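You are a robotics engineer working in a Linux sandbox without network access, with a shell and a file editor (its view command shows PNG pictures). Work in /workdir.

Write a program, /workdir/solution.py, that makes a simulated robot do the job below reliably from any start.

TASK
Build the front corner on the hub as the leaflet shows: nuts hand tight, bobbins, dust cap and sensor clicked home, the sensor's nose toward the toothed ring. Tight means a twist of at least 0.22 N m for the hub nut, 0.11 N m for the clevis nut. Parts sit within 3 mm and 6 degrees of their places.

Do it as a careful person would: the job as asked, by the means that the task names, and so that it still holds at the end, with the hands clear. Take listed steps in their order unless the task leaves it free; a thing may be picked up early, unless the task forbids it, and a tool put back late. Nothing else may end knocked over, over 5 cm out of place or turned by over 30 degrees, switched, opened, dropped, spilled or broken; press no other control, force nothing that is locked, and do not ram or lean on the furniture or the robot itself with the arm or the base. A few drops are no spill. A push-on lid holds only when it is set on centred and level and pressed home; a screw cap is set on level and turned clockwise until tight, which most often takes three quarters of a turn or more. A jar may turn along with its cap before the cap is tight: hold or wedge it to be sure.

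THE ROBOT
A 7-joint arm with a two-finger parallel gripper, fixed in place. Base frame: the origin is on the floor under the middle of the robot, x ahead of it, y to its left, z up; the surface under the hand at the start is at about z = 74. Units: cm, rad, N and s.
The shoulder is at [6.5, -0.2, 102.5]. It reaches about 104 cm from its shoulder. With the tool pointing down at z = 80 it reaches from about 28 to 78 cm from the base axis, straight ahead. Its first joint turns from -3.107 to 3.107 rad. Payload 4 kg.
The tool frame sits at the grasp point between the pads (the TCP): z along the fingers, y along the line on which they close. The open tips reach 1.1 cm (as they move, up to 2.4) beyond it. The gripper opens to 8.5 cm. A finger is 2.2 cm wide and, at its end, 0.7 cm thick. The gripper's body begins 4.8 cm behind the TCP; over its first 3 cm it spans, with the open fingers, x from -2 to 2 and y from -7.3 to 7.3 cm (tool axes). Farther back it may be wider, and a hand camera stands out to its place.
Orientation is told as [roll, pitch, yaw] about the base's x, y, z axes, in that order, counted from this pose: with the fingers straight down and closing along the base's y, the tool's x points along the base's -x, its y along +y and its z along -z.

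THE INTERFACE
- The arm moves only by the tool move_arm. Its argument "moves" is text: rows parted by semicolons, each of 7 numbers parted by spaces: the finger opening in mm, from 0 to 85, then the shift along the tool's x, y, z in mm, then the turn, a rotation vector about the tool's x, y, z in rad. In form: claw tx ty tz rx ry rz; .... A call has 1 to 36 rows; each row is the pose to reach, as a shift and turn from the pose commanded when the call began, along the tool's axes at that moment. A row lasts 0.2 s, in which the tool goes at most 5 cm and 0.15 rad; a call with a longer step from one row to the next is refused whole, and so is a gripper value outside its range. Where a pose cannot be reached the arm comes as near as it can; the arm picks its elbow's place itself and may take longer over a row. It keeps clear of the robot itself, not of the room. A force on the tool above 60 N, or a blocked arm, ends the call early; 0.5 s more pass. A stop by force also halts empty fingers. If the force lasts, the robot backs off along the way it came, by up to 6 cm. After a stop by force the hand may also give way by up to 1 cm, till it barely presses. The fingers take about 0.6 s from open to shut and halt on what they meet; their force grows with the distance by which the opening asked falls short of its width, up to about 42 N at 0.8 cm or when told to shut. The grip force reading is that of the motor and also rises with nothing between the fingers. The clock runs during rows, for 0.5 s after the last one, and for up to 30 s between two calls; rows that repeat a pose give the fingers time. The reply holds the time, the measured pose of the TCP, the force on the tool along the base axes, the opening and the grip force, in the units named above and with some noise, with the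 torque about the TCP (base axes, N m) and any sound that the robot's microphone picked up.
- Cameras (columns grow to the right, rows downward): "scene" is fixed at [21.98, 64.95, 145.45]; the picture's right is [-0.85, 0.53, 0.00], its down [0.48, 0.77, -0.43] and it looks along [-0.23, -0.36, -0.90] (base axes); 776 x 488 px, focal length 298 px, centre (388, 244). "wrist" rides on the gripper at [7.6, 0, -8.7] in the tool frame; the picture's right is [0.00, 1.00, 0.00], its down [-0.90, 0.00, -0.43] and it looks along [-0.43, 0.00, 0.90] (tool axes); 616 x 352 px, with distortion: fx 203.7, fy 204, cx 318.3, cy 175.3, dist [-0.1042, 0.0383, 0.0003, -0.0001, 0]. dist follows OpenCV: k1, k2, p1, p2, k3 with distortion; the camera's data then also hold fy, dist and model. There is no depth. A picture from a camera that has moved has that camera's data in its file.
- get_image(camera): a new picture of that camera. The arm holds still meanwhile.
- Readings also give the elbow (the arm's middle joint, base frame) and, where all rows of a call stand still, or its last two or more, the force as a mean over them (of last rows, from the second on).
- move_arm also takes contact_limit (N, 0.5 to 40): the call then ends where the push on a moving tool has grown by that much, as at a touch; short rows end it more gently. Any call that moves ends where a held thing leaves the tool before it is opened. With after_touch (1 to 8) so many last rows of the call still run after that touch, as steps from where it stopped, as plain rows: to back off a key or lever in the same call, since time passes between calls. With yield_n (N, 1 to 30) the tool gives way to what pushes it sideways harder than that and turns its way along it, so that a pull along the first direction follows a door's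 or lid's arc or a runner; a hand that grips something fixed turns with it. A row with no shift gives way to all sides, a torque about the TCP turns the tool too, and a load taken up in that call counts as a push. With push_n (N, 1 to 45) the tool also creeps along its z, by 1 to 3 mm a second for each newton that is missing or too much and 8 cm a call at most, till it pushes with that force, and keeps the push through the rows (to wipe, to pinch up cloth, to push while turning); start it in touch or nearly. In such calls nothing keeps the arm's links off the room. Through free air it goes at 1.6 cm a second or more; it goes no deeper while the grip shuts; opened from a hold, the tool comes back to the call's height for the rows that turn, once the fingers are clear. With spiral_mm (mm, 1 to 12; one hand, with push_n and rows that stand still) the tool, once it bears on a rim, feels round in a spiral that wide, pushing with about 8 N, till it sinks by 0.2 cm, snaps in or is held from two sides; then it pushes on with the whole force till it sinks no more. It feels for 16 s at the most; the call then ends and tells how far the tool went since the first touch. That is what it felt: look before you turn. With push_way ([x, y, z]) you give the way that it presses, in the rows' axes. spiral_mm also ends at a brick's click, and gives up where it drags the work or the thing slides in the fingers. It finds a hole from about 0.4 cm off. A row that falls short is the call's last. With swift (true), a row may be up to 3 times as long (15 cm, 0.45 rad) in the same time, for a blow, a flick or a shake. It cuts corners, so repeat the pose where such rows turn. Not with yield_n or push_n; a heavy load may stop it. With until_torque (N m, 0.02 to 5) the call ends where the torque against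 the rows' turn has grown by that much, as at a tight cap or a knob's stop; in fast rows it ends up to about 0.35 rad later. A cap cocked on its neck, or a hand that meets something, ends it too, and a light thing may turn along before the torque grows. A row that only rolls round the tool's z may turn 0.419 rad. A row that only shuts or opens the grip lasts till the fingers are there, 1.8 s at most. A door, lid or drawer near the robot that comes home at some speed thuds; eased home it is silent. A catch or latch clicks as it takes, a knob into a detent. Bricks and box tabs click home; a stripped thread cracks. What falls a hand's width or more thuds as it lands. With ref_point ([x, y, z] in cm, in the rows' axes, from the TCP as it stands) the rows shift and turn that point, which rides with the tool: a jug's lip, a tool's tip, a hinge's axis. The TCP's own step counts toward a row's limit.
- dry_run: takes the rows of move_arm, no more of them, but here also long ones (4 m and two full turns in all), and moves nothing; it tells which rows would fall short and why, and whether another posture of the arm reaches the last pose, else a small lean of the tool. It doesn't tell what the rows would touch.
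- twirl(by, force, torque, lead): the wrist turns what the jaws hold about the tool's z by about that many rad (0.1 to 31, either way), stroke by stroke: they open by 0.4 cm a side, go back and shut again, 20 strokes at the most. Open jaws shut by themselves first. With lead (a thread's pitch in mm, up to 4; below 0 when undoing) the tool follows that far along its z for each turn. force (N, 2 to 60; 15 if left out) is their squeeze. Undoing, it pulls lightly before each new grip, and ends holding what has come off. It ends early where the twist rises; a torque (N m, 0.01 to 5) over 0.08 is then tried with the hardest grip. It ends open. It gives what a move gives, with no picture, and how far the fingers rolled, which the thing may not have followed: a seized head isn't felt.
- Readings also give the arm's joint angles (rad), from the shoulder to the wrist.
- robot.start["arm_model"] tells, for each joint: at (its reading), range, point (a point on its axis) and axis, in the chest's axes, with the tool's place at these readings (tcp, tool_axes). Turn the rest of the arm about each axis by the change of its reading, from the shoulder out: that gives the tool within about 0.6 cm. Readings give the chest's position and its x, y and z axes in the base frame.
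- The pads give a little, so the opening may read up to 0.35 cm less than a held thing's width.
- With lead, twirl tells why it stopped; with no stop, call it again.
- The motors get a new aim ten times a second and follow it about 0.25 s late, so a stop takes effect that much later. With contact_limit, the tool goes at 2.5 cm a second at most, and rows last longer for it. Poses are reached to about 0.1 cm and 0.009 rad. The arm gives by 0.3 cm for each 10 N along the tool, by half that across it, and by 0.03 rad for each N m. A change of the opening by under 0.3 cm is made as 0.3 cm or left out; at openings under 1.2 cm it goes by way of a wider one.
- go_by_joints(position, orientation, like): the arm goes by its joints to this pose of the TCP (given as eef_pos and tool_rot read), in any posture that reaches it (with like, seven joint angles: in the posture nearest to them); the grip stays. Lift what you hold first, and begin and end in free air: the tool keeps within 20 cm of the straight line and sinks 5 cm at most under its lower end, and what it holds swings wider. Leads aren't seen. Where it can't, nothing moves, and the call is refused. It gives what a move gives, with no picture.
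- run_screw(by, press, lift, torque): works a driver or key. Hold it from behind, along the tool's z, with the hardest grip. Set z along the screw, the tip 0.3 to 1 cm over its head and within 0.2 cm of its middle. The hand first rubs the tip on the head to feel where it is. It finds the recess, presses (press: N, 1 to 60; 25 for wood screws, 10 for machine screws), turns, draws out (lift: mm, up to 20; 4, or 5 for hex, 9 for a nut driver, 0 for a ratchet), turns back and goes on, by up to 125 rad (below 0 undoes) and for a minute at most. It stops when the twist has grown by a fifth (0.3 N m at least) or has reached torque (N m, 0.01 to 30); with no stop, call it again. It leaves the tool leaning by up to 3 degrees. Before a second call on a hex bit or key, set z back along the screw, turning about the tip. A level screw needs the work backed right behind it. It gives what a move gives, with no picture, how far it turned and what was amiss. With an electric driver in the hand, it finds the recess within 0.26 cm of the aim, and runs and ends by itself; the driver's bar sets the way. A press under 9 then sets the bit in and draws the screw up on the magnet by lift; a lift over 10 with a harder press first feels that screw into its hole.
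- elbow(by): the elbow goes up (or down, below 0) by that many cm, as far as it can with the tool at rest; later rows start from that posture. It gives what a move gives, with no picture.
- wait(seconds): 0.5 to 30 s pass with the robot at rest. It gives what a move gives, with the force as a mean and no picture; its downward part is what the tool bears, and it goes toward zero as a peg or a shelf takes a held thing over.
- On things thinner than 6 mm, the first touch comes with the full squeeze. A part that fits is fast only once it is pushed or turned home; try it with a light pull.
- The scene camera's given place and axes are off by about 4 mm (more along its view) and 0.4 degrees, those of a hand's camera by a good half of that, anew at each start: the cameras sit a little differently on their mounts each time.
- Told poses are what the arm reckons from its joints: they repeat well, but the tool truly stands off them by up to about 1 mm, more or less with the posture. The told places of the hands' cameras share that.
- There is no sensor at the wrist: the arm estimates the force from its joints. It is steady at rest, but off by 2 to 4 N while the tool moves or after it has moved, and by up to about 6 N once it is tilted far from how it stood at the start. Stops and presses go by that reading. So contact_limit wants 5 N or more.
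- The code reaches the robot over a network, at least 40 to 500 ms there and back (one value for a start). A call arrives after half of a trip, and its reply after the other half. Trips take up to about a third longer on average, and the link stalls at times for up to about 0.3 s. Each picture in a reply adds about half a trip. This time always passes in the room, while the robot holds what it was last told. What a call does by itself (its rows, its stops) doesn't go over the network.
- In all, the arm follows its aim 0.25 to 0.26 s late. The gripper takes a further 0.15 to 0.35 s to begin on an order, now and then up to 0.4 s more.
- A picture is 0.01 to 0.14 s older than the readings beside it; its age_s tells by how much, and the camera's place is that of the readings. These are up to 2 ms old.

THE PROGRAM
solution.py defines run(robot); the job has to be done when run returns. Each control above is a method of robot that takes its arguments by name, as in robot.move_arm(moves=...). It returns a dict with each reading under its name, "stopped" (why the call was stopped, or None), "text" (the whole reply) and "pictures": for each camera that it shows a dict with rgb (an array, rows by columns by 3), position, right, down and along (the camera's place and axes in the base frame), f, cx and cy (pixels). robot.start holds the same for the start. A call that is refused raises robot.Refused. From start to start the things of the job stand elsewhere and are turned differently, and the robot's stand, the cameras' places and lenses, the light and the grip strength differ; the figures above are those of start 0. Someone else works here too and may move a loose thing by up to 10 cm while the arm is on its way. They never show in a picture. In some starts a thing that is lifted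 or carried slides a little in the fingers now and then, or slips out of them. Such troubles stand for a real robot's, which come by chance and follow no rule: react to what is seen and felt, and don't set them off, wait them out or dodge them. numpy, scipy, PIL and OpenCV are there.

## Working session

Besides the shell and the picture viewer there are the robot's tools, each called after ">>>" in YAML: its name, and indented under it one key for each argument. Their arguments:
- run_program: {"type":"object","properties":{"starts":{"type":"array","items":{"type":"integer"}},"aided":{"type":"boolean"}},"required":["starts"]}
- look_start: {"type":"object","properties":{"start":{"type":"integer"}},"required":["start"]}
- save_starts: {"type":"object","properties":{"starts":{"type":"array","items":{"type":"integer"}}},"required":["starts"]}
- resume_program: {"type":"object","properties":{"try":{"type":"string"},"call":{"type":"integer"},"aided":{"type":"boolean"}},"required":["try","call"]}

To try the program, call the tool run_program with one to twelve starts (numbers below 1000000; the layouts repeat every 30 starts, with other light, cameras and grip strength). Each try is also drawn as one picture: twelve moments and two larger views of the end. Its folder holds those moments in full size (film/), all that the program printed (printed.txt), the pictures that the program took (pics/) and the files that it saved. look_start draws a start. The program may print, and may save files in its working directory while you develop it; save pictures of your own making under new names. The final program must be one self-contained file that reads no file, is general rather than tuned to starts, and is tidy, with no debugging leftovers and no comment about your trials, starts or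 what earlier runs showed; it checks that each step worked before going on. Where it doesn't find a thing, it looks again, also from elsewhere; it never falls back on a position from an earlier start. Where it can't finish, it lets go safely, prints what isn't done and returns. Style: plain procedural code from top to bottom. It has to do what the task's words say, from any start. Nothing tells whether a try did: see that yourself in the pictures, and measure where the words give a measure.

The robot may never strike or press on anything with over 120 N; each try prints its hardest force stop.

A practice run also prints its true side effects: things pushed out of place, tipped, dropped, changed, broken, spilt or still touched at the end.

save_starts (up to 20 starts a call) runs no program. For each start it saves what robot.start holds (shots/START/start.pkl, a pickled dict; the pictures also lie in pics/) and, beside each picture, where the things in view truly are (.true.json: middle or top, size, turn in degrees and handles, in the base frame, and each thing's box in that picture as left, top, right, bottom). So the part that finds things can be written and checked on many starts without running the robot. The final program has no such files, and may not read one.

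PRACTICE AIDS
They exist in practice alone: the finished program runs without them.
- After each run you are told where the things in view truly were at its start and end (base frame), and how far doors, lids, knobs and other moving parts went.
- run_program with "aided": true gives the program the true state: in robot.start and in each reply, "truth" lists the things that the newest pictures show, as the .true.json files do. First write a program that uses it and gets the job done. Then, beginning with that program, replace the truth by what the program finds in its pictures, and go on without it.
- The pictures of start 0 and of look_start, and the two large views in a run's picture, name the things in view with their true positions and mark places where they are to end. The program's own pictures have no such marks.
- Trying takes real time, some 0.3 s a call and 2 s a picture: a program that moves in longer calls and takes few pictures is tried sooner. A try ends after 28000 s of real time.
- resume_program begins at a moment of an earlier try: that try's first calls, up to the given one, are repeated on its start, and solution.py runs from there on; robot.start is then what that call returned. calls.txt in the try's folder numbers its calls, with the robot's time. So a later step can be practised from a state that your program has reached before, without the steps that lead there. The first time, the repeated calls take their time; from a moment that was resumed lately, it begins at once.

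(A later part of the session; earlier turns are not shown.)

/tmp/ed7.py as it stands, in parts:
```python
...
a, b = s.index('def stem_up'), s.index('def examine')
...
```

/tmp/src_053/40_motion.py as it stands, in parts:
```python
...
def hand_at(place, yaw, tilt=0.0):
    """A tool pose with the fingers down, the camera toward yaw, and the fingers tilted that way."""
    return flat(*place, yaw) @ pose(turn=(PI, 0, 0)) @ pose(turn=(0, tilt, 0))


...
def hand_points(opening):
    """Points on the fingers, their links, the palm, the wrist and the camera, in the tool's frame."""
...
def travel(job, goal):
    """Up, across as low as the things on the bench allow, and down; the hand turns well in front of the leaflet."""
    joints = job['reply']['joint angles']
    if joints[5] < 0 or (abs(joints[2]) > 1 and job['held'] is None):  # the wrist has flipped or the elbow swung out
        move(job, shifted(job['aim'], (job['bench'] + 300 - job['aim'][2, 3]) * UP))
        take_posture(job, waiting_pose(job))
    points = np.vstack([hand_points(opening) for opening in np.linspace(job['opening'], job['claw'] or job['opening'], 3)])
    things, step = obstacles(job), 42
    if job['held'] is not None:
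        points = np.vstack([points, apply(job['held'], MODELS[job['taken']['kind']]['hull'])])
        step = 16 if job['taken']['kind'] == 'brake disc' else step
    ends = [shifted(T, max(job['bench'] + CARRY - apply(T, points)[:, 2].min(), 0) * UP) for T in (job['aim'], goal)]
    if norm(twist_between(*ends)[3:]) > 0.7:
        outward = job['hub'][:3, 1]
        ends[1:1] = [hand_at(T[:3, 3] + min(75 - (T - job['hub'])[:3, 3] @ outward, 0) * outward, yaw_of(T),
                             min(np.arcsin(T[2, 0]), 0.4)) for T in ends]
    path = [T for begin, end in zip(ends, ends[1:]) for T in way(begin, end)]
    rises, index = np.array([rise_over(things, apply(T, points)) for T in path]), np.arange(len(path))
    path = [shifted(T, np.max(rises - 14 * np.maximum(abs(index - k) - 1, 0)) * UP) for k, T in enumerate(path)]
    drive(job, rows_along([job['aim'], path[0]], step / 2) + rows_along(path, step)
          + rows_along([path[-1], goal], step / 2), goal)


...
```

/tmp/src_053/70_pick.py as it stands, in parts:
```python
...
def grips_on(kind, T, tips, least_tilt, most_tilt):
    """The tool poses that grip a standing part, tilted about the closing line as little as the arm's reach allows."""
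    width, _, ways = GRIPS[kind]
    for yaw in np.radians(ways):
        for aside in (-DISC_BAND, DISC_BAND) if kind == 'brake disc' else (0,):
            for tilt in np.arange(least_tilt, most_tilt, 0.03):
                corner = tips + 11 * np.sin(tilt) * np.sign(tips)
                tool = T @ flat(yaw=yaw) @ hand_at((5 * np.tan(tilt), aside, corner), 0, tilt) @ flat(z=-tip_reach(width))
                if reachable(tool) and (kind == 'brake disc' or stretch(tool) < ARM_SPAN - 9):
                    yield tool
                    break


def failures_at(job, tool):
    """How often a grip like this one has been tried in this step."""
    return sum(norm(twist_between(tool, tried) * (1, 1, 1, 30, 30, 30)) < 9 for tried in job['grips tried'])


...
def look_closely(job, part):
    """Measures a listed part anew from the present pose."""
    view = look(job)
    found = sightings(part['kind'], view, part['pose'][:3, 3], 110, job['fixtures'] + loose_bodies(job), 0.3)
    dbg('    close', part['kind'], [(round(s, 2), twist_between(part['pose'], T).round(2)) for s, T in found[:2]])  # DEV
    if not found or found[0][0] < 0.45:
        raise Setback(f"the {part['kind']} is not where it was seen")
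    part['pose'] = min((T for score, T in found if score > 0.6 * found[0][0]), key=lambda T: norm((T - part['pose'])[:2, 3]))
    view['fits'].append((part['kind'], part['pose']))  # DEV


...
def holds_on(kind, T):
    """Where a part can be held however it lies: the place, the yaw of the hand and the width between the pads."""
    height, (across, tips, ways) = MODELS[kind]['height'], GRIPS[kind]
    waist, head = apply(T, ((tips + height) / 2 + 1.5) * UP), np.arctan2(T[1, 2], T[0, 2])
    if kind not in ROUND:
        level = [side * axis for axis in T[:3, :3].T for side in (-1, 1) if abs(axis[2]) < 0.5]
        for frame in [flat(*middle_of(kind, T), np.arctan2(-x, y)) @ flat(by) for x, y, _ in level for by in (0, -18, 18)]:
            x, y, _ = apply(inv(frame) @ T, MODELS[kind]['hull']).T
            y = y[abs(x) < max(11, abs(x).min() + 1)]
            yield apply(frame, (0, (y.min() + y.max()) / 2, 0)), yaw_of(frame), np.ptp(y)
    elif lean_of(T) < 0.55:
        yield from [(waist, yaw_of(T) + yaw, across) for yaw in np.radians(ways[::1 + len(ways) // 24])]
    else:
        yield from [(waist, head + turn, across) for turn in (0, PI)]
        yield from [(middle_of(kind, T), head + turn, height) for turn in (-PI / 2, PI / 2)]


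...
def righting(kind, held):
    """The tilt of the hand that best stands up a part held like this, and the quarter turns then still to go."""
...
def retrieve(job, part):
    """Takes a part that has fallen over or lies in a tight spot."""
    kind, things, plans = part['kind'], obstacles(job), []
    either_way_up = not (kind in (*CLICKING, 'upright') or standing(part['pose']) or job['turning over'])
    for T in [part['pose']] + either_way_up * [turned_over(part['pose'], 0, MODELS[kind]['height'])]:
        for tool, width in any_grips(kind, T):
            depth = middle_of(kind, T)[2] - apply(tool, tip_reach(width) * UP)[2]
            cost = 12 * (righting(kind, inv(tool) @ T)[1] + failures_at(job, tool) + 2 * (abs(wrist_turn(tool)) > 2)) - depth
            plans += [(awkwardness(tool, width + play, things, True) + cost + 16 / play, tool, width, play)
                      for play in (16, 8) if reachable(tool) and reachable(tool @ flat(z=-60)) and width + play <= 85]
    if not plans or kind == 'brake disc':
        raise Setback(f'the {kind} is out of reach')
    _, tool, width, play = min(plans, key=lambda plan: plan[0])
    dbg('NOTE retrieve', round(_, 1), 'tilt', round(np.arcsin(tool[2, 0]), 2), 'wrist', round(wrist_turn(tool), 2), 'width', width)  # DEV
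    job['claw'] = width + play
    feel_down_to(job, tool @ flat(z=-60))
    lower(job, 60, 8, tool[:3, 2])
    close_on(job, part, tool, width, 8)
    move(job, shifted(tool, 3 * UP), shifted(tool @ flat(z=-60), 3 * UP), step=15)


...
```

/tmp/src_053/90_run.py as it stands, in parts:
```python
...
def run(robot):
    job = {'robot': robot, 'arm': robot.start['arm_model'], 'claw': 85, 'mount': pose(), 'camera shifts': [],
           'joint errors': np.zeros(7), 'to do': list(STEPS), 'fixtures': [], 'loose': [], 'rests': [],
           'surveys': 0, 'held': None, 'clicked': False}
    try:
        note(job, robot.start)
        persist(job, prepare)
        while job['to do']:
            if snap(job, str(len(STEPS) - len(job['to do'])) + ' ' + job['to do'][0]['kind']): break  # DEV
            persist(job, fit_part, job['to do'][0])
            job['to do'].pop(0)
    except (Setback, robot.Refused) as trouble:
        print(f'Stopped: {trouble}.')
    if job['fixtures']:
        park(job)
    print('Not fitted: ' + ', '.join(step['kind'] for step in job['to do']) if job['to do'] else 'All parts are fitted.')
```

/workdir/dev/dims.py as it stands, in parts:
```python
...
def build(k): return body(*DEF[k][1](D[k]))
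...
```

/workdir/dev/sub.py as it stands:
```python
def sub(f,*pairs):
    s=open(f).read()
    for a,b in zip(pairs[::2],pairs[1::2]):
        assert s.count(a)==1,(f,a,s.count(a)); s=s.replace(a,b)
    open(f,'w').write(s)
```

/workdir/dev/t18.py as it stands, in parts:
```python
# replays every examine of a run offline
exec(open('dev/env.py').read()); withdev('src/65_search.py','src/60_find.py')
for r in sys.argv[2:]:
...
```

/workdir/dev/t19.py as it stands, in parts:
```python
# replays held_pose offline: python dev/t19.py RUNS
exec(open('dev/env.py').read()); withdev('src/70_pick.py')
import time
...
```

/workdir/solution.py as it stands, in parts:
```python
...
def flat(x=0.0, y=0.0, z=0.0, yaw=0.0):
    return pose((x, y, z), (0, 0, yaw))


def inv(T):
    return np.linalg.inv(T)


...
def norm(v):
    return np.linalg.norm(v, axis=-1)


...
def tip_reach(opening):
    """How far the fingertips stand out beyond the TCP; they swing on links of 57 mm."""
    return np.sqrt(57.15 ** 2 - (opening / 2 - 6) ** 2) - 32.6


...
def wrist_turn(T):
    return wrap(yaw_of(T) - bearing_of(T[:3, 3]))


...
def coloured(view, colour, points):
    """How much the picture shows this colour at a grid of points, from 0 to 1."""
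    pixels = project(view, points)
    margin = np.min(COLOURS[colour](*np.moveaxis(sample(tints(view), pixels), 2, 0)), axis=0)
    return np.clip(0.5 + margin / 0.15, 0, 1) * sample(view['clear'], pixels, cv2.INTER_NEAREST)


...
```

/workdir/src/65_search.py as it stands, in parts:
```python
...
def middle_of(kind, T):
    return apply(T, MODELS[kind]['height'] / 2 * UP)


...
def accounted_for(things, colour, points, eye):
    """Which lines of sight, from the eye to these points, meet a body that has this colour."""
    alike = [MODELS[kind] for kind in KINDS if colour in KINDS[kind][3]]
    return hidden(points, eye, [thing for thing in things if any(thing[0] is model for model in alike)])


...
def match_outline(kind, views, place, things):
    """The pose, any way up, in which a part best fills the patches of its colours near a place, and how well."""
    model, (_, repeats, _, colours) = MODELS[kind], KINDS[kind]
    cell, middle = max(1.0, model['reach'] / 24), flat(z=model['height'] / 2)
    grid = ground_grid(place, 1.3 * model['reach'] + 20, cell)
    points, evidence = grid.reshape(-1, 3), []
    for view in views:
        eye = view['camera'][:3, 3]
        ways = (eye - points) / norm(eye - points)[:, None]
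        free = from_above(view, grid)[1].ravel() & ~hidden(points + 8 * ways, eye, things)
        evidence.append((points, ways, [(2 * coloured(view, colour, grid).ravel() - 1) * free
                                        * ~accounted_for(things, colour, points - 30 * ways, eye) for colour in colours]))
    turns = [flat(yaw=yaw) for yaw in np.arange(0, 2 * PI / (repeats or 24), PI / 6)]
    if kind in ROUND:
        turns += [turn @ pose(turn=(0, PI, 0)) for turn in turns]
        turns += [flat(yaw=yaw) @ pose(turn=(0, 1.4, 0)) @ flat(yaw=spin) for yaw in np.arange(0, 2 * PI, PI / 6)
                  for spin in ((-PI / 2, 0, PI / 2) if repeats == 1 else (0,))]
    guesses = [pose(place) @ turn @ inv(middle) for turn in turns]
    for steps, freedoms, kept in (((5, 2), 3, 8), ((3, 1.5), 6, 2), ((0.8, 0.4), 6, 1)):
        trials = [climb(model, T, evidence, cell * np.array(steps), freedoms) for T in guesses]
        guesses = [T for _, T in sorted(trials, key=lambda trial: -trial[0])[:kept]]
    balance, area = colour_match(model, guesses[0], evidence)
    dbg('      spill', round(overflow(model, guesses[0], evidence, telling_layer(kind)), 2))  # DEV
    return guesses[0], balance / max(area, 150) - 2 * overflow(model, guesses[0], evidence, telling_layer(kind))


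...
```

```bash
cd /workdir && python3 - <<'EOF'
exec(open('dev/sub.py').read())
sub('src/40_motion.py',
'''    points = np.vstack([hand_points(opening) for opening in np.linspace(job['opening'], job['claw'] or job['opening'], 3)])
''','''    openings = np.linspace(job['opening'], job['claw'] or job['opening'], 3)
    points = np.vstack([hand_points(opening) for opening in openings])
''')
sub('src/65_search.py',
'''        evidence.append((points, ways, [(2 * coloured(view, colour, grid).ravel() - 1) * free
                                        * ~accounted_for(things, colour, points - 30 * ways, eye) for colour in colours]))
''','''        shades = [(2 * coloured(view, colour, grid).ravel() - 1) * free
                  * ~accounted_for(things, colour, points - 30 * ways, eye) for colour in colours]
        evidence.append((points, ways, shades))
''')
sub('src/70_pick.py',
'''                corner = tips + 11 * np.sin(tilt) * np.sign(tips)
                tool = T @ flat(yaw=yaw) @ hand_at((5 * np.tan(tilt), aside, corner), 0, tilt) @ flat(z=-tip_reach(width))
''','''                ends = 5 * np.tan(tilt), aside, tips + 11 * np.sin(tilt) * np.sign(tips)
                tool = T @ flat(yaw=yaw) @ hand_at(ends, 0, tilt) @ flat(z=-tip_reach(width))
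''',
'''    part['pose'] = min((T for score, T in found if score > 0.6 * found[0][0]), key=lambda T: norm((T - part['pose'])[:2, 3]))
''','''    sure = [T for score, T in found if score > 0.6 * found[0][0]]
    part['pose'] = min(sure, key=lambda T: norm((T - part['pose'])[:2, 3]))
''',
'''        for frame in [flat(*middle_of(kind, T), np.arctan2(-x, y)) @ flat(by) for x, y, _ in level for by in (0, -18, 18)]:
''','''        middles = [flat(*middle_of(kind, T), np.arctan2(-x, y)) for x, y, _ in level]
        for frame in [middle @ flat(by) for middle in middles for by in (0, -18, 18)]:
''')
sub('src/90_run.py',
'''    print('Not fitted: ' + ', '.join(step['kind'] for step in job['to do']) if job['to do'] else 'All parts are fitted.')
''','''    missing = ', '.join(step['kind'] for step in job['to do'])
    print(f'Not fitted: {missing}.' if missing else 'All parts are fitted.')
''')
EOF
cat > build.sh <<'EOF'
#!/bin/bash
# build.sh dev [extra files] | final
cd /workdir
if [ "$1" = final ]; then cat src/*.py | grep -v '# DEV$' | python3 -c "
import re,sys
s=sys.stdin.read(); s=re.sub(r'\n+(# -{10})',r'\n\n\n\1',s); s=re.sub(r'\n{4,}','\n\n\n',s); print(s.rstrip())" > solution.py; else shift; cat src/*.py dev/devlog.py "$@" > solution.py; fi
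python3 dev/lint.py; python3 -c "import solution" && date
EOF
bash build.sh final; cp -r src /tmp/src_054; cp solution.py /tmp/solution_054.py; grep -n "^ *#\|  # " solution.py | grep -v -- "-----"
```

```text
unused: set() long: [1403]
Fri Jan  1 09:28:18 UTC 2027
210:# The hub's frame lies on the bench under the spindle, with x toward the tall pin.
216:BENCH_FRONT, BENCH_RIGHT = -230.0, 640.0  # the edges of the bench, to which the hub is bolted, in that frame
218:# The leaflet's frame lies in the middle of its foot; it leans back along y.
221:# A part's frame lies in its underside.
241:# What these parts are laid out on, roughly.
249:# How many there are, how often each repeats in a turn, how high it lies over the bench when laid out,
250:# and the colours of its first layers.
267:# The leaflet's steps: the part, what it is fitted to, its seat there, how far above the seat it begins to
268:# engage, and how far above the seat the hand is done with lowering it.
286:ROUND = [kind for kind in KINDS if MODELS[kind]['reach'] < 35]  # these may come to lie on their sides
289:# The pitch, and the least torque that counts as tight in N m.
292:# Each colour is above zero where it holds. Its arguments tell how much lighter, redder and bluer than
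293:# the bench's wood a pixel is, as logarithms.
428:CARRY = 62.0  # no loose part stands as high
429:GIVE = 0.55  # mm for each newton
533:        if stop:  # it has touched nothing, so it may go on
595:    if joints[5] < 0 or (abs(joints[2]) > 1 and job['held'] is None):  # the wrist has flipped or the elbow swung out
1087:    from_below = (inv(T) @ views[1]['camera'])[2, 3] < 0  # most outlines do not tell the two faces apart
1110:        match = 0.0  # a single view does not tell how far off a patch is
1167:# The width between the pads, the height of the fingertips over the part's underside, and the
1168:# directions, in the part's frame, in which the camera's side of the hand may point.
1187:SHALLOW = 1.0  # where the tips cannot pass a thin part's underside, they go this low and then bear on its support
1190:# Upright or hard-squeezing fingers ride up over a shim that lies on a flat top; the corners of tilted ones hold it.
1255:    heavy = kind == 'brake disc'  # it levers itself out of tilted fingers
1332:    roll = 0 if kind == 'sensor' else 0.2  # its nose may be out of sight
1420:    sideways = 1.4 * (held[2, 2] > -0.7 and abs(held[1, 2]) < 0.7)  # the hand tilts most freely across the arm
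1456:PALM_OVER_SPINDLE = 88.0  # the TCP's least height over the bench while the spindle is between the fingers
1458:# How far aside, high and leaning these parts may look on their seats. The next part presses a seal or a bearing
1459:# down, and the count of its turns tells more about a small nut than a picture does.
1483:            if kind == 'clevis nut':  # its stud guides it too little to make up for that
1491:            tips = flat(z=held[2, 3])  # leaning outward keeps the hand's knuckle off the spindle
1535:        if kind == 'upright':  # once more right over the tall pin, on which it would tip before a touch is felt
```

```bash
cd /workdir && python3 - <<'EOF'
exec(open('dev/sub.py').read())
sub('src/70_pick.py',
'''            cost = 12 * (righting(kind, inv(tool) @ T)[1] + failures_at(job, tool) + 2 * (abs(wrist_turn(tool)) > 2)) - depth
''','''            turns = righting(kind, inv(tool) @ T)[1]
            cost = 12 * (turns + failures_at(job, tool) + 2 * (abs(wrist_turn(tool)) > 2)) - depth
''')
EOF
bash build.sh final; rm -rf /tmp/src_054; cp -r src /tmp/src_054; cp solution.py /tmp/solution_054.py; df -h /workdir | tail -1
```

```text
unused: set() long: []
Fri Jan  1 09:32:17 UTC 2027
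/dev/vda        252G  7.9G   74G  10% /
```

>>> run_program:
  starts: [151,152,153,154,155,156,157,158,159,160,161,162]

```text
start 151: the program ran to its end; ended at 1205 s after 425 calls; force stops 0; side effects: none; picture: runs/054_start151/film.png
truly, at the start (base frame, cm): floating brake disc middle [26.7, 67.6, 75.8], turned -31.0 degrees; seal ring middle [27.4, 46.4, 74.4], turned -47.0 degrees; wheel bearing middle [39.3, 57.1, 74.6], turned 170.0 degrees; bearing spacer middle [32.7, 38.8, 74.7], turned -138.0 degrees; front upright middle [75.8, 28.2, 76.9], turned -33.0 degrees; wheel bearing middle [37.1, 29.8, 74.6], turned 41.0 degrees; toothed speed ring middle [45.0, 22.9, 74.5], turned 118.0 degrees; camber shim middle [65.5, 10.0, 75.3], turned 47.0 degrees; ball joint clevis middle [75.5, -3.2, 74.6], turned -150.0 degrees; drive bobbin middle [11.0, 53.4, 75.4], turned -49.0 degrees; drive bobbin middle [13.8, 50.2, 75.4], turned -49.0 degrees; drive bobbin middle [16.5, 47.0, 75.4], turned -49.0 degrees; drive bobbin middle [14.2, 56.2, 75.4], turned -49.0 degrees; drive bobbin middle [17.0, 53.0, 75.4], turned -49.0 degrees; drive bobbin middle [19.7, 49.8, 75.4], turned -49.0 degrees; hub nut middle [55.9, 10.7, 74.6], turned -25.0 degrees
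truly, at the end (base frame, cm): floating brake disc middle [48.1, 41.0, 78.4], turned -105.0 degrees; wheel bearing middle [48.1, 41.1, 83.5], turned -158.0 degrees; front upright middle [49.0, 40.2, 83.1], turned -45.0 degrees; toothed speed ring middle [48.1, 41.0, 84.7], turned 118.0 degrees; ball joint clevis middle [41.4, 47.9, 84.6], turned -46.0 degrees; drive bobbin middle [52.0, 45.0, 78.7], turned -51.0 degrees; drive bobbin middle [49.5, 35.6, 78.7], turned -49.0 degrees; drive bobbin middle [46.6, 46.4, 78.7], turned -65.0 degrees; drive bobbin middle [44.1, 37.1, 78.7], turned -79.0 degrees; drive bobbin middle [53.5, 39.6, 78.7], turned -80.0 degrees; drive bobbin middle [42.7, 42.5, 78.7], turned -49.0 degrees; hub nut middle [48.1, 41.0, 85.9], turned 15.0 degrees; dust cap middle [48.1, 41.0, 87.2], turned -61.0 degrees; speed sensor middle [51.0, 38.1, 84.3], turned -47.0 degrees; clevis nut middle [40.9, 45.3, 85.7], turned -57.0 degrees; clevis nut middle [44.0, 48.3, 85.7], turned 3.0 degrees
All parts are fitted.

start 152: the program ran to its end; ended at 1340 s after 422 calls; force stops 0; side effects: none; picture: runs/054_start152/film.png
truly, at the start (base frame, cm): floating brake disc middle [17.7, 75.2, 75.8], turned -47.0 degrees; seal ring middle [10.1, 54.9, 74.4], turned -45.0 degrees; wheel bearing middle [29.2, 37.8, 74.6], turned -164.0 degrees; bearing spacer middle [19.6, 52.1, 74.7], turned 141.0 degrees; front upright middle [62.8, 38.2, 76.9], turned -13.0 degrees; wheel bearing middle [29.0, 65.4, 74.6], turned -126.0 degrees; toothed speed ring middle [40.0, 30.6, 74.5], turned -38.0 degrees; camber shim middle [61.2, 19.0, 75.3], turned 43.0 degrees; ball joint clevis middle [66.7, 12.5, 74.6], turned -33.0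 degrees; drive bobbin middle [-3.1, 66.4, 75.4], turned -27.0 degrees; drive bobbin middle [0.6, 64.5, 75.4], turned -27.0 degrees; drive bobbin middle [4.4, 62.6, 75.4], turned -27.0 degrees; drive bobbin middle [-1.2, 70.2, 75.4], turned -27.0 degrees; drive bobbin middle [2.6, 68.2, 75.4], turned -27.0 degrees; drive bobbin middle [6.3, 66.3, 75.4], turned -27.0 degrees; hub nut middle [45.8, 22.4, 74.6], turned -46.0 degrees
truly, at the end (base frame, cm): floating brake disc middle [37.5, 51.6, 78.4], turned 15.0 degrees; front upright middle [38.4, 50.7, 83.1], turned -45.0 degrees; wheel bearing middle [37.5, 51.7, 83.5], turned -140.0 degrees; toothed speed ring middle [37.4, 51.6, 84.7], turned -31.0 degrees; ball joint clevis middle [30.7, 58.4, 84.6], turned -45.0 degrees; drive bobbin middle [36.0, 57.0, 78.7], turned -28.0 degrees; drive bobbin middle [33.5, 47.7, 78.7], turned -72.0 degrees; drive bobbin middle [38.9, 46.2, 78.7], turned -26.0 degrees; drive bobbin middle [41.4, 55.6, 78.7], turned -27.0 degrees; drive bobbin middle [32.1, 53.1, 78.7], turned -25.0 degrees; drive bobbin middle [42.9, 50.2, 78.7], turned -117.0 degrees; hub nut middle [37.5, 51.6, 85.9], turned 15.0 degrees; dust cap middle [37.5, 51.6, 87.2], turned -68.0 degrees; speed sensor middle [40.5, 48.7, 84.3], turned -45.0 degrees; clevis nut middle [33.4, 58.8, 85.7], turned -57.0 degrees; clevis nut middle [30.3, 55.7, 85.7], turned -115.0 degrees
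All parts are fitted.

start 153: the program ran to its end; ended at 1283 s after 471 calls; force stops 0; side effects: none; picture: runs/054_start153/film.png
truly, at the start (base frame, cm): floating brake disc middle [16.5, 63.0, 75.8], turned -52.0 degrees; seal ring middle [10.1, 42.6, 74.4], turned -31.0 degrees; wheel bearing middle [27.7, 51.8, 74.6], turned -127.0 degrees; bearing spacer middle [18.8, 35.2, 74.7], turned -57.0 degrees; front upright middle [72.8, 16.4, 76.9], turned -2.0 degrees; wheel bearing middle [24.4, 28.5, 74.6], turned -171.0 degrees; toothed speed ring middle [36.3, 15.1, 74.5], turned -28.0 degrees; camber shim middle [49.8, 5.1, 75.3], turned 75.0 degrees; ball joint clevis middle [58.8, -7.2, 74.6], turned -141.0 degrees; drive bobbin middle [-1.9, 55.6, 75.4], turned -69.0 degrees; drive bobbin middle [-0.4, 51.7, 75.4], turned -69.0 degrees; drive bobbin middle [1.1, 47.8, 75.4], turned -69.0 degrees; drive bobbin middle [2.0, 57.2, 75.4], turned -69.0 degrees; drive bobbin middle [3.5, 53.3, 75.4], turned -69.0 degrees; drive bobbin middle [5.0, 49.4, 75.4], turned -69.0 degrees; hub nut middle [51.4, 17.4, 74.6], turned -39.0 degrees
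truly, at the end (base frame, cm): floating brake disc middle [37.5, 37.5, 78.4], turned 15.0 degrees; wheel bearing middle [37.5, 37.5, 83.5], turned -155.0 degrees; front upright middle [38.4, 36.6, 83.1], turned -45.0 degrees; toothed speed ring middle [37.5, 37.5, 84.7], turned -32.0 degrees; camber shim middle [31.9, 43.1, 83.8], turned 136.0 degrees; ball joint clevis middle [30.8, 44.4, 84.6], turned -45.0 degrees; drive bobbin middle [33.5, 33.5, 78.7], turned -69.0 degrees; drive bobbin middle [36.0, 42.9, 78.7], turned -69.0 degrees; drive bobbin middle [38.9, 32.1, 78.7], turned -69.0 degrees; drive bobbin middle [32.1, 38.9, 78.7], turned -84.0 degrees; drive bobbin middle [41.4, 41.4, 78.7], turned -69.0 degrees; drive bobbin middle [42.9, 36.0, 78.7], turned -157.0 degrees; hub nut middle [37.5, 37.5, 85.9], turned -45.0 degrees; dust cap middle [37.5, 37.5, 87.2], turned -44.0 degrees; speed sensor middle [40.5, 34.6, 84.3], turned -45.0 degrees; clevis nut middle [30.3, 41.6, 85.7], turned -56.0 degrees
Setback: the seal ring is not in the fingers as it was.
Setback: the sensor does not sit on its seat.
All parts are fitted.

start 154: the program ran to its end; ended at 1240 s after 415 calls; force stops 0; side effects: none; picture: runs/054_start154/film.png
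truly, at the start (base frame, cm): floating brake disc middle [32.8, 51.9, 75.8], turned -50.0 degrees; seal ring middle [22.9, 40.9, 74.4], turned -22.0 degrees; wheel bearing middle [29.8, 31.0, 74.6], turned -2.0 degrees; bearing spacer middle [36.7, 21.4, 74.7], turned 86.0 degrees; front upright middle [73.6, 26.3, 76.9], turned 129.0 degrees; wheel bearing middle [53.8, 50.6, 74.6], turned 137.0 degrees; toothed speed ring middle [43.3, 15.6, 74.5], turned -44.0 degrees; camber shim middle [67.2, 9.0, 75.3], turned 31.0 degrees; ball joint clevis middle [55.7, 3.1, 74.6], turned -45.0 degrees; drive bobbin middle [6.1, 58.6, 75.4], turned -72.0 degrees; drive bobbin middle [7.4, 54.6, 75.4], turned -72.0 degrees; drive bobbin middle [8.8, 50.6, 75.4], turned -72.0 degrees; drive bobbin middle [10.1, 59.9, 75.4], turned -72.0 degrees; drive bobbin middle [11.4, 55.9, 75.4], turned -72.0 degrees; drive bobbin middle [12.7, 51.9, 75.4], turned -72.0 degrees; hub nut middle [57.9, 15.3, 74.6], turned -57.0 degrees
truly, at the end (base frame, cm): floating brake disc middle [44.6, 37.5, 78.4], turned -45.0 degrees; front upright middle [45.4, 36.6, 83.2], turned -45.0 degrees; wheel bearing middle [44.5, 37.5, 83.5], turned 79.0 degrees; toothed speed ring middle [44.5, 37.5, 84.7], turned -47.0 degrees; camber shim middle [38.9, 43.1, 83.8], turned 135.0 degrees; ball joint clevis middle [37.7, 44.3, 84.6], turned -45.0 degrees; drive bobbin middle [43.1, 42.9, 78.7], turned -57.0 degrees; drive bobbin middle [39.1, 38.9, 78.7], turned -117.0 degrees; drive bobbin middle [46.0, 32.1, 78.7], turned -56.0 degrees; drive bobbin middle [40.6, 33.5, 78.7], turned -103.0 degrees; drive bobbin middle [48.5, 41.4, 78.7], turned -100.0 degrees; drive bobbin middle [49.9,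 36.0, 78.7], turned -116.0 degrees; hub nut middle [44.5, 37.5, 85.9], turned -45.0 degrees; dust cap middle [44.5, 37.5, 87.2], turned 27.0 degrees; speed sensor middle [47.5, 34.6, 84.3], turned -45.0 degrees; clevis nut middle [40.4, 44.7, 85.7], turned -176.0 degrees
All parts are fitted.

start 155: the program ran to its end; ended at 1336 s after 452 calls; force stops 0; side effects: none; picture: runs/054_start155/film.png
truly, at the start (base frame, cm): floating brake disc middle [23.9, 66.8, 75.8], turned -45.0 degrees; seal ring middle [20.3, 42.9, 74.4], turned -31.0 degrees; wheel bearing middle [35.8, 56.2, 74.6], turned 131.0 degrees; bearing spacer middle [48.9, 48.6, 74.7], turned 34.0 degrees; front upright middle [75.2, 21.3, 76.9], turned 134.0 degrees; wheel bearing middle [26.1, 35.7, 74.6], turned -111.0 degrees; toothed speed ring middle [33.6, 27.6, 74.5], turned -23.0 degrees; camber shim middle [65.3, 11.0, 75.3], turned 21.0 degrees; ball joint clevis middle [67.5, -0.5, 74.6], turned -63.0 degrees; drive bobbin middle [5.5, 56.0, 75.4], turned -64.0 degrees; drive bobbin middle [7.3, 52.2, 75.4], turned -64.0 degrees; drive bobbin middle [9.2, 48.4, 75.4], turned -64.0 degrees; drive bobbin middle [9.3, 57.8, 75.4], turned -64.0 degrees; drive bobbin middle [11.1, 54.0, 75.4], turned -64.0 degrees; drive bobbin middle [13.0, 50.2, 75.4], turned -64.0 degrees; hub nut middle [46.9, 13.6, 74.6], turned -56.0 degrees
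truly, at the end (base frame, cm): floating brake disc middle [41.0, 41.0, 78.4], turned 15.0 degrees; wheel bearing middle [41.0, 41.0, 83.5], turned 70.0 degrees; front upright middle [41.9, 40.1, 83.2], turned -45.0 degrees; toothed speed ring middle [41.0, 41.0, 84.7], turned -32.0 degrees; camber shim middle [35.4, 46.6, 83.8], turned 135.0 degrees; ball joint clevis middle [34.2, 47.8, 84.6], turned -45.0 degrees; drive bobbin middle [37.1, 37.1, 78.7], turned -64.0 degrees; drive bobbin middle [42.5, 35.6, 78.7], turned -64.0 degrees; drive bobbin middle [39.6, 46.4, 78.7], turned -65.0 degrees; drive bobbin middle [35.6, 42.5, 78.7], turned -80.0 degrees; drive bobbin middle [45.0, 45.0, 78.7], turned -63.0 degrees; drive bobbin middle [46.4, 39.6, 78.7], turned -125.0 degrees; hub nut middle [41.0, 41.0, 85.9], turned -45.0 degrees; dust cap middle [41.0, 41.0, 87.2], turned -9.0 degrees; speed sensor middle [44.0, 38.1, 84.3], turned -44.0 degrees; clevis nut middle [37.0, 48.2, 85.7], turned -117.0 degrees
Setback: the fingers did not close well on the seal ring.
All parts are fitted.

start 156: the program ran to its end; ended at 1347 s after 453 calls; force stops 0; side effects: none; picture: runs/054_start156/film.png
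truly, at the start (base frame, cm): floating brake disc middle [31.6, 64.6, 75.8], turned -48.0 degrees; seal ring middle [34.0, 35.7, 74.4], turned -41.0 degrees; wheel bearing middle [45.3, 25.6, 74.6], turned 134.0 degrees; bearing spacer middle [30.2, 29.6, 74.7], turned -90.0 degrees; front upright middle [76.2, 27.1, 76.9], turned 154.0 degrees; wheel bearing middle [46.2, 57.9, 74.6], turned -105.0 degrees; toothed speed ring middle [50.9, 18.0, 74.5], turned -30.0 degrees; camber shim middle [78.8, 7.7, 75.3], turned 24.0 degrees; ball joint clevis middle [65.9, 3.5, 74.6], turned -44.0 degrees; drive bobbin middle [15.9, 51.3, 75.4], turned -48.0 degrees; drive bobbin middle [18.7, 48.2, 75.4], turned -48.0 degrees; drive bobbin middle [21.5, 45.1, 75.4], turned -48.0 degrees; drive bobbin middle [19.0, 54.2, 75.4], turned -48.0 degrees; drive bobbin middle [21.8, 51.1, 75.4], turned -48.0 degrees; drive bobbin middle [24.6, 48.0, 75.4], turned -48.0 degrees; hub nut middle [56.2, 8.9, 74.6], turned -19.0 degrees
truly, at the end (base frame, cm): floating brake disc middle [51.6, 37.5, 78.4], turned -105.0 degrees; wheel bearing middle [51.6, 37.5, 83.5], turned -78.0 degrees; front upright middle [52.5, 36.7, 83.1], turned -45.0 degrees; toothed speed ring middle [51.6, 37.5, 84.7], turned -32.0 degrees; camber shim middle [46.0, 43.2, 83.8], turned 135.0 degrees; ball joint clevis middle [44.8, 44.4, 84.6], turned -45.0 degrees; drive bobbin middle [53.1, 32.1, 78.7], turned -62.0 degrees; drive bobbin middle [50.2, 42.9, 78.7], turned -63.0 degrees; drive bobbin middle [57.0, 36.0, 78.7], turned -32.0 degrees; drive bobbin middle [46.2, 38.9, 78.7], turned -122.0 degrees; drive bobbin middle [47.7, 33.5, 78.7], turned -77.0 degrees; drive bobbin middle [55.6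, 41.4, 78.7], turned -92.0 degrees; hub nut middle [51.6, 37.5, 85.9], turned 16.0 degrees; dust cap middle [51.6, 37.5, 87.2], turned 28.0 degrees; speed sensor middle [54.6, 34.6, 84.3], turned -43.0 degrees; clevis nut middle [47.6, 44.8, 85.7], turned -55.0 degrees
Setback: the sensor does not sit on its seat.
All parts are fitted.

start 157: the program ran to its end; ended at 1283 s after 444 calls; force stops 0; side effects: none; picture: runs/054_start157/film.png
truly, at the start (base frame, cm): floating brake disc middle [15.1, 73.2, 75.8], turned -66.0 degrees; seal ring middle [16.0, 49.4, 74.4], turned -13.0 degrees; wheel bearing middle [39.4, 62.2, 74.6], turned -26.0 degrees; bearing spacer middle [52.2, 48.6, 74.7], turned -157.0 degrees; front upright middle [66.8, 34.1, 76.9], turned -87.0 degrees; wheel bearing middle [23.5, 37.4, 74.6], turned -149.0 degrees; toothed speed ring middle [31.7, 28.5, 74.5], turned -70.0 degrees; camber shim middle [48.5, 21.1, 75.3], turned 80.0 degrees; ball joint clevis middle [67.3, 1.1, 74.6], turned 49.0 degrees; drive bobbin middle [-4.0, 62.0, 75.4], turned -36.0 degrees; drive bobbin middle [-0.7, 59.5, 75.4], turned -36.0 degrees; drive bobbin middle [2.7, 57.0, 75.4], turned -36.0 degrees; drive bobbin middle [-1.6, 65.4, 75.4], turned -36.0 degrees; drive bobbin middle [1.8, 62.9, 75.4], turned -36.0 degrees; drive bobbin middle [5.2, 60.4, 75.4], turned -36.0 degrees; hub nut middle [40.8, 17.1, 74.6], turned -31.0 degrees
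truly, at the end (base frame, cm): floating brake disc middle [33.9, 48.1, 78.4], turned 15.0 degrees; wheel bearing middle [34.0, 48.1, 83.5], turned -70.0 degrees; front upright middle [34.9, 47.2, 83.2], turned -45.0 degrees; toothed speed ring middle [34.0, 48.1, 84.7], turned -32.0 degrees; ball joint clevis middle [27.2, 54.8, 84.6], turned -45.0 degrees; drive bobbin middle [37.9, 52.0, 78.7], turned -82.0 degrees; drive bobbin middle [30.0, 44.1, 78.7], turned -67.0 degrees; drive bobbin middle [32.5, 53.5, 78.7], turned -36.0 degrees; drive bobbin middle [28.5, 49.5, 78.7], turned -67.0 degrees; drive bobbin middle [39.4, 46.6, 78.7], turned -112.0 degrees; drive bobbin middle [35.4, 42.7, 78.7], turned -35.0 degrees; hub nut middle [33.9, 48.1, 85.9], turned -45.0 degrees; dust cap middle [33.9, 48.1, 87.2], turned -2.0 degrees; speed sensor middle [36.9, 45.1, 84.3], turned -46.0 degrees; clevis nut middle [29.9, 55.3, 85.7], turned -56.0 degrees; clevis nut middle [26.8, 52.2, 85.7], turned -61.0 degrees
Setback: the toothed ring slipped out of the fingers.
All parts are fitted.

start 158: the program ran to its end; ended at 1477 s after 537 calls; force stops 0; side effects: none; picture: runs/054_start158/film.png
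truly, at the start (base frame, cm): floating brake disc middle [25.1, 72.5, 75.8], turned -37.0 degrees; seal ring middle [15.7, 50.4, 74.4], turned -38.0 degrees; wheel bearing middle [27.9, 38.5, 74.6], turned -179.0 degrees; bearing spacer middle [54.9, 35.6, 74.7], turned 114.0 degrees; front upright middle [82.9, 38.6, 76.9], turned -13.0 degrees; wheel bearing middle [50.6, 59.4, 74.6], turned -32.0 degrees; toothed speed ring middle [39.2, 27.4, 74.5], turned 48.0 degrees; camber shim middle [61.5, 18.1, 75.3], turned 25.0 degrees; ball joint clevis middle [70.7, 28.6, 74.6], turned 157.0 degrees; drive bobbin middle [4.1, 63.1, 75.4], turned -56.0 degrees; drive bobbin middle [6.4, 59.6, 75.4], turned -56.0 degrees; drive bobbin middle [8.7, 56.1, 75.4], turned -56.0 degrees; drive bobbin middle [7.6, 65.4, 75.4], turned -56.0 degrees; drive bobbin middle [9.9, 61.9, 75.4], turned -56.0 degrees; drive bobbin middle [12.2, 58.4, 75.4], turned -56.0 degrees; hub nut middle [43.9, 21.1, 74.6], turned 133.0 degrees
truly, at the end (base frame, cm): floating brake disc middle [41.0, 48.1, 78.4], turned -45.0 degrees; front upright middle [41.9, 47.3, 83.2], turned -45.0 degrees; wheel bearing middle [41.0, 48.1, 83.5], turned -22.0 degrees; toothed speed ring middle [41.0, 48.1, 84.7], turned 58.0 degrees; ball joint clevis middle [34.3, 54.9, 84.6], turned -45.0 degrees; drive bobbin middle [42.5, 42.7, 78.7], turned -55.0 degrees; drive bobbin middle [39.6, 53.5, 78.7], turned -70.0 degrees; drive bobbin middle [37.1, 44.1, 78.7], turned -72.0 degrees; drive bobbin middle [46.4, 46.6, 78.7], turned -114.0 degrees; drive bobbin middle [45.0, 52.0, 78.7], turned -41.0 degrees; drive bobbin middle [35.6, 49.5, 78.7], turned -117.0 degrees; hub nut middle [41.0, 48.1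, 85.9], turned 135.0 degrees; dust cap middle [41.0, 48.1, 87.2], turned 21.0 degrees; speed sensor middle [44.0, 45.2, 84.3], turned -46.0 degrees; clevis nut middle [37.0, 55.4, 85.7], turned 8.0 degrees; clevis nut middle [33.9, 52.3, 85.7], turned -115.0 degrees
Setback: the brake disc slipped out of the fingers.
All parts are fitted.

start 159: the program ran to its end; ended at 1318 s after 430 calls; force stops 0; side effects: none; picture: runs/054_start159/film.png
truly, at the start (base frame, cm): floating brake disc middle [54.4, 36.8, 75.8], turned -88.0 degrees; seal ring middle [50.2, 21.9, 74.4], turned -115.0 degrees; wheel bearing middle [35.0, 17.1, 74.6], turned -85.0 degrees; bearing spacer middle [54.1, -12.3, 74.7], turned -156.0 degrees; front upright middle [70.4, -25.4, 76.9], turned 15.0 degrees; wheel bearing middle [37.7, 4.6, 74.6], turned 36.0 degrees; toothed speed ring middle [38.3, -6.8, 74.5], turned -90.0 degrees; camber shim middle [48.5, -30.3, 75.3], turned 12.0 degrees; ball joint clevis middle [44.0, -45.6, 74.6], turned -54.0 degrees; drive bobbin middle [35.8, 44.3, 75.4], turned -87.0 degrees; drive bobbin middle [36.1, 40.1, 75.4], turned -87.0 degrees; drive bobbin middle [36.3, 35.9, 75.4], turned -87.0 degrees; drive bobbin middle [40.0, 44.5, 75.4], turned -87.0 degrees; drive bobbin middle [40.2, 40.3, 75.4], turned -87.0 degrees; drive bobbin middle [40.5, 36.1, 75.4], turned -87.0 degrees; hub nut middle [43.1, -23.1, 74.6], turned -90.0 degrees
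truly, at the end (base frame, cm): floating brake disc middle [53.0, 5.0, 78.4], turned -30.0 degrees; front upright middle [53.0, 3.8, 83.2], turned -90.0 degrees; wheel bearing middle [53.0, 5.0, 83.5], turned 78.0 degrees; toothed speed ring middle [53.0, 5.0, 84.7], turned -92.0 degrees; ball joint clevis middle [53.0, 14.7, 84.6], turned -90.0 degrees; drive bobbin middle [47.4, 5.0, 78.7], turned -117.0 degrees; drive bobbin middle [55.8, 9.8, 78.7], turned -117.0 degrees; drive bobbin middle [50.2, 0.2, 78.7], turned -87.0 degrees; drive bobbin middle [55.8, 0.2, 78.7], turned -161.0 degrees; drive bobbin middle [50.2, 9.8, 78.7], turned -147.0 degrees; drive bobbin middle [58.6, 5.0, 78.7], turned -87.0 degrees; hub nut middle [53.0, 5.0, 85.9], turned -90.0 degrees; dust cap middle [53.0, 5.0, 87.2], turned -106.0 degrees; speed sensor middle [53.0, 0.9, 84.3], turned -90.0 degrees; clevis nut middle [55.3, 13.0, 85.7], turned 20.0 degrees; clevis nut middle [50.9, 13.0, 85.7], turned -40.0 degrees
Setback: the seal ring is not in the fingers as it was.
All parts are fitted.

start 160: the program ran to its end; ended at 1430 s after 429 calls; force stops 0; side effects: none; picture: runs/054_start160/film.png
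truly, at the start (base frame, cm): floating brake disc middle [26.3, 72.8, 75.8], turned -55.0 degrees; seal ring middle [21.6, 53.2, 74.4], turned -80.0 degrees; wheel bearing middle [37.4, 60.4, 74.6], turned -110.0 degrees; bearing spacer middle [52.5, 20.6, 74.7], turned -16.0 degrees; front upright middle [75.6, 37.7, 76.9], turned 127.0 degrees; wheel bearing middle [48.3, 69.2, 74.6], turned 115.0 degrees; toothed speed ring middle [46.3, 29.2, 74.5], turned -72.0 degrees; camber shim middle [71.5, 13.7, 75.3], turned 43.0 degrees; ball joint clevis middle [59.6, 14.9, 74.6], turned 108.0 degrees; drive bobbin middle [6.7, 64.1, 75.4], turned -41.0 degrees; drive bobbin middle [9.9, 61.3, 75.4], turned -41.0 degrees; drive bobbin middle [13.0, 58.5, 75.4], turned -41.0 degrees; drive bobbin middle [9.5, 67.2, 75.4], turned -41.0 degrees; drive bobbin middle [12.7, 64.4, 75.4], turned -41.0 degrees; drive bobbin middle [15.8, 61.7, 75.4], turned -41.0 degrees; hub nut middle [65.5, 24.9, 74.6], turned -14.0 degrees
truly, at the end (base frame, cm): floating brake disc middle [48.1, 48.1, 78.4], turned 15.0 degrees; wheel bearing middle [48.1, 48.1, 83.5], turned -169.0 degrees; front upright middle [49.0, 47.2, 83.1], turned -45.0 degrees; toothed speed ring middle [48.1, 48.1, 84.7], turned -77.0 degrees; camber shim middle [42.5, 53.7, 83.8], turned 135.0 degrees; ball joint clevis middle [41.4, 54.9, 84.6], turned -45.0 degrees; drive bobbin middle [46.6, 53.5, 78.7], turned -57.0 degrees; drive bobbin middle [52.0, 52.1, 78.7], turned -102.0 degrees; drive bobbin middle [49.5, 42.7, 78.7], turned -26.0 degrees; drive bobbin middle [44.1, 44.1, 78.7], turned -11.0 degrees; drive bobbin middle [42.7, 49.5, 78.7], turned -57.0 degrees; drive bobbin middle [53.5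, 46.6, 78.7], turned -117.0 degrees; hub nut middle [48.1, 48.1, 85.9], turned 15.0 degrees; dust cap middle [48.1, 48.1, 87.2], turned 22.0 degrees; speed sensor middle [51.1, 45.1, 84.3], turned -45.0 degrees; clevis nut middle [40.9, 52.2, 85.7], turned 5.0 degrees
All parts are fitted.

start 161: the program ran to its end; ended at 1331 s after 423 calls; force stops 0; side effects: none; picture: runs/054_start161/film.png
truly, at the start (base frame, cm): floating brake disc middle [31.6, 71.3, 75.8], turned -56.0 degrees; seal ring middle [25.4, 53.1, 74.4], turned -30.0 degrees; wheel bearing middle [42.4, 57.7, 74.6], turned 73.0 degrees; bearing spacer middle [33.9, 44.9, 74.7], turned -77.0 degrees; front upright middle [86.0, 30.8, 76.9], turned -124.0 degrees; wheel bearing middle [37.7, 35.5, 74.6], turned -57.0 degrees; toothed speed ring middle [46.5, 27.2, 74.5], turned -5.0 degrees; camber shim middle [74.3, 15.1, 75.3], turned 32.0 degrees; ball joint clevis middle [63.8, 7.6, 74.6], turned -45.0 degrees; drive bobbin middle [11.9, 61.9, 75.4], turned -49.0 degrees; drive bobbin middle [14.6, 58.7, 75.4], turned -49.0 degrees; drive bobbin middle [17.4, 55.5, 75.4], turned -49.0 degrees; drive bobbin middle [15.1, 64.6, 75.4], turned -49.0 degrees; drive bobbin middle [17.8, 61.4, 75.4], turned -49.0 degrees; drive bobbin middle [20.5, 58.2, 75.4], turned -49.0 degrees; hub nut middle [50.8, 19.8, 74.6], turned 40.0 degrees
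truly, at the end (base frame, cm): floating brake disc middle [51.6, 44.6, 78.4], turned -105.0 degrees; wheel bearing middle [51.6, 44.5, 83.5], turned 25.0 degrees; front upright middle [52.5, 43.7, 83.1], turned -45.0 degrees; toothed speed ring middle [51.6, 44.5, 84.7], turned -2.0 degrees; ball joint clevis middle [44.7, 51.3, 84.6], turned -44.0 degrees; drive bobbin middle [50.2, 50.0, 78.7], turned -35.0 degrees; drive bobbin middle [47.7, 40.6, 78.7], turned -125.0 degrees; drive bobbin middle [53.1, 39.1, 78.7], turned -49.0 degrees; drive bobbin middle [55.6, 48.5, 78.7], turned -49.0 degrees; drive bobbin middle [46.2, 46.0, 78.7], turned -80.0 degrees; drive bobbin middle [57.0, 43.1, 78.7], turned -80.0 degrees; hub nut middle [51.6, 44.6, 85.9], turned 75.0 degrees; dust cap middle [51.6, 44.6, 87.2], turned -75.0 degrees; speed sensor middle [54.6, 41.6, 84.3], turned -46.0 degrees; clevis nut middle [44.3, 48.6, 85.7], turned -57.0 degrees; clevis nut middle [47.4, 51.7, 85.7], turned -176.0 degrees
All parts are fitted.

start 162: the program ran to its end; ended at 1698 s after 588 calls; force stops 0; side effects: none; picture: runs/054_start162/film.png
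truly, at the start (base frame, cm): floating brake disc middle [23.2, 65.0, 75.8], turned -78.0 degrees; seal ring middle [15.3, 42.4, 74.4], turned -56.0 degrees; wheel bearing middle [38.9, 58.7, 74.6], turned 10.0 degrees; bearing spacer middle [28.9, 21.9, 74.7], turned 71.0 degrees; front upright middle [62.4, 35.4, 76.9], turned -38.0 degrees; wheel bearing middle [23.6, 33.8, 74.6], turned -141.0 degrees; toothed speed ring middle [38.8, 17.9, 74.5], turned -45.0 degrees; camber shim middle [70.6, 18.2, 75.3], turned 20.0 degrees; ball joint clevis middle [52.7, 7.2, 74.6], turned 178.0 degrees; drive bobbin middle [1.2, 57.3, 75.4], turned -47.0 degrees; drive bobbin middle [4.1, 54.3, 75.4], turned -47.0 degrees; drive bobbin middle [6.9, 51.2, 75.4], turned -47.0 degrees; drive bobbin middle [4.2, 60.2, 75.4], turned -47.0 degrees; drive bobbin middle [7.1, 57.1, 75.4], turned -47.0 degrees; drive bobbin middle [10.0, 54.1, 75.4], turned -47.0 degrees; hub nut middle [47.1, 14.2, 74.6], turned -47.0 degrees
truly, at the end (base frame, cm): floating brake disc middle [41.0, 41.0, 78.4], turned 15.0 degrees; wheel bearing middle [41.0, 41.0, 83.5], turned 11.0 degrees; front upright middle [41.9, 40.1, 83.1], turned -45.0 degrees; toothed speed ring middle [41.0, 41.0, 84.7], turned -49.0 degrees; camber shim middle [35.5, 46.7, 83.8], turned 135.0 degrees; ball joint clevis middle [34.3, 47.9, 84.6], turned -45.0 degrees; drive bobbin middle [42.5, 35.6, 78.7], turned -47.0 degrees; drive bobbin middle [37.0, 37.1, 78.7], turned -76.0 degrees; drive bobbin middle [39.6, 46.4, 78.7], turned -46.0 degrees; drive bobbin middle [35.6, 42.5, 78.7], turned -138.0 degrees; drive bobbin middle [45.0, 45.0, 78.7], turned -85.0 degrees; drive bobbin middle [46.4, 39.6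, 78.7], turned -133.0 degrees; hub nut middle [41.0, 41.0, 85.9], turned -45.0 degrees; dust cap middle [41.0, 41.0, 87.2], turned -58.0 degrees; speed sensor middle [44.0, 38.1, 84.3], turned -45.0 degrees; clevis nut middle [33.8, 45.1, 85.7], turned 63.0 degrees
Setback: the bobbin slipped out of the fingers.
Setback: the fingers did not close well on the toothed ring.
Setback: the sensor does not sit on its seat.
Setback: the clevis nut slipped out of the fingers.
Setback: the clevis nut does not take its thread.
Setback: the clevis nut slipped out of the fingers.
All parts are fitted.
```

```bash
cd /workdir; ls runs/054_start162 runs/054_start162/film; ls runs/054_start162/pics | tail -5; tail -12 runs/054_start162/calls.txt | cut -c1-260; grep -c . runs/054_start162/calls.txt
```

```text
runs/054_start162:
calls.txt
film
film.png
pics
printed.txt
solution.py

runs/054_start162/film:
00_0s.png
01_40s.png
02_127s.png
03_179s.png
04_251s.png
05_360s.png
06_549s.png
07_782s.png
08_969s.png
09_1201s.png
10_1484s.png
11_1698s.png
626_wrist.png
629_wrist.json
629_wrist.png
646_wrist.json
646_wrist.png
577 1542.2 s twirl
578 1544.1 s move_arm
579 1590.5 s twirl
580 1592.4 s move_arm
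581 1638.1 s twirl
582 1639.9 s move_arm
583 1688.0 s twirl
584 1690.7 s move_arm
585 1693.2 s go_by_joints
586 1694.7 s move_arm
587 1695.1 s get_image
588 1697.9 s move_arm
588
```

View /workdir/runs/054_start162/film.png

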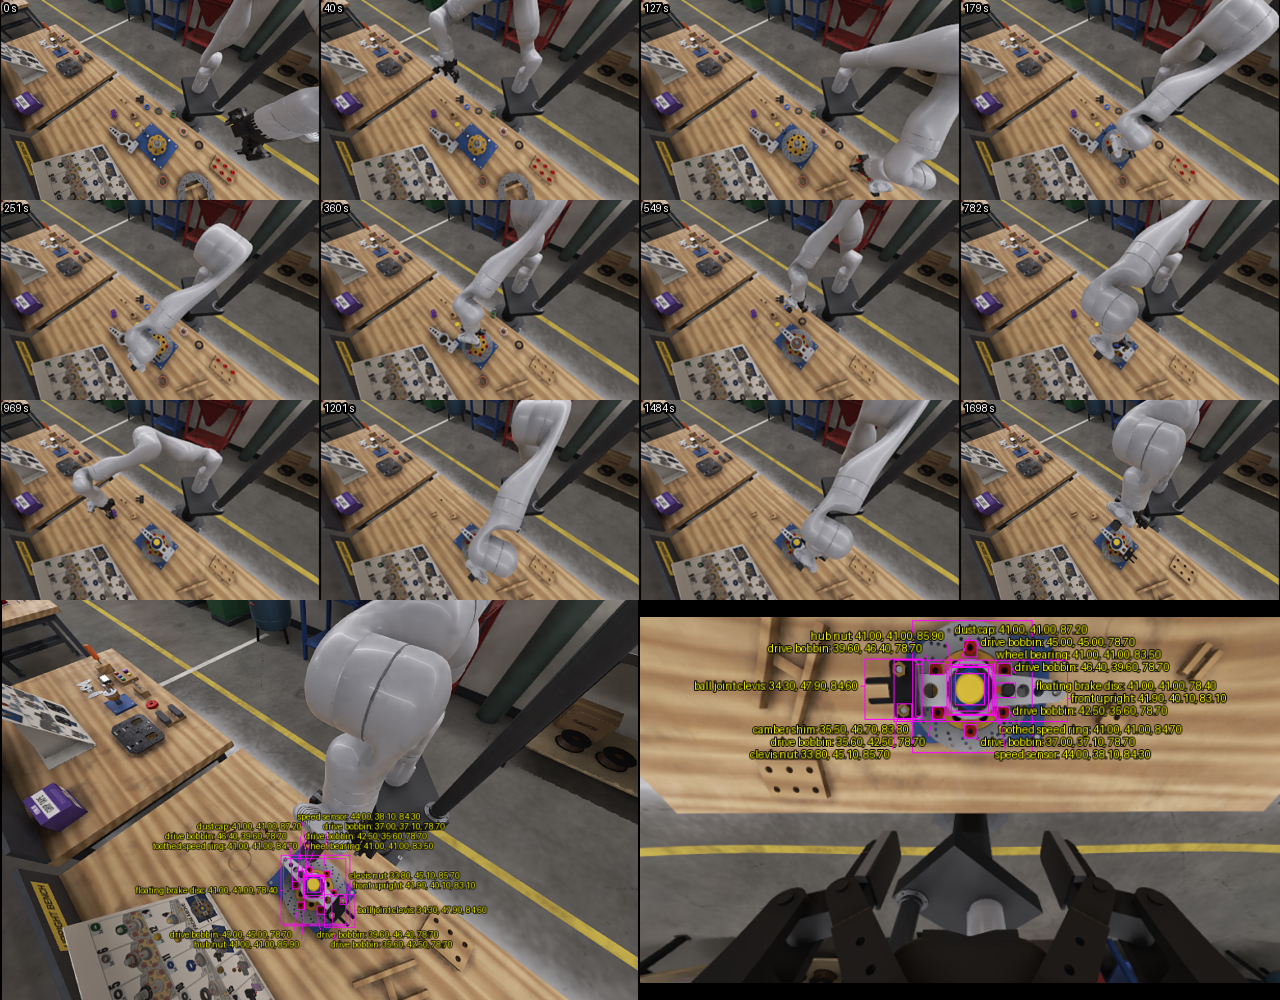

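```bash
cd /workdir && cat > dev/last.py <<'EOF'
import sys,glob,cv2,numpy as np
ims=[]
for d in sorted(glob.glob(f'runs/{sys.argv[1]}_start*')):
    f=sorted(glob.glob(d+'/pics/*_wrist.png'),key=lambda s:int(s.split('/')[-1].split('_')[0]))[-1]
    im=cv2.resize(cv2.imread(f)[20:290,200:560],None,fx=1.2,fy=1.2,interpolation=cv2.INTER_CUBIC); cv2.putText(im,d[5:],(4,16),0,0.55,(0,255,255),1,cv2.LINE_AA); ims.append(im)
while len(ims)%4: ims.append(ims[0]*0)
cv2.imwrite('view/a.jpg',np.vstack([np.hstack(ims[i:i+4]) for i in range(0,len(ims),4)]),[1,92])
EOF
python3 dev/last.py 054
```

```text
(no output)
```

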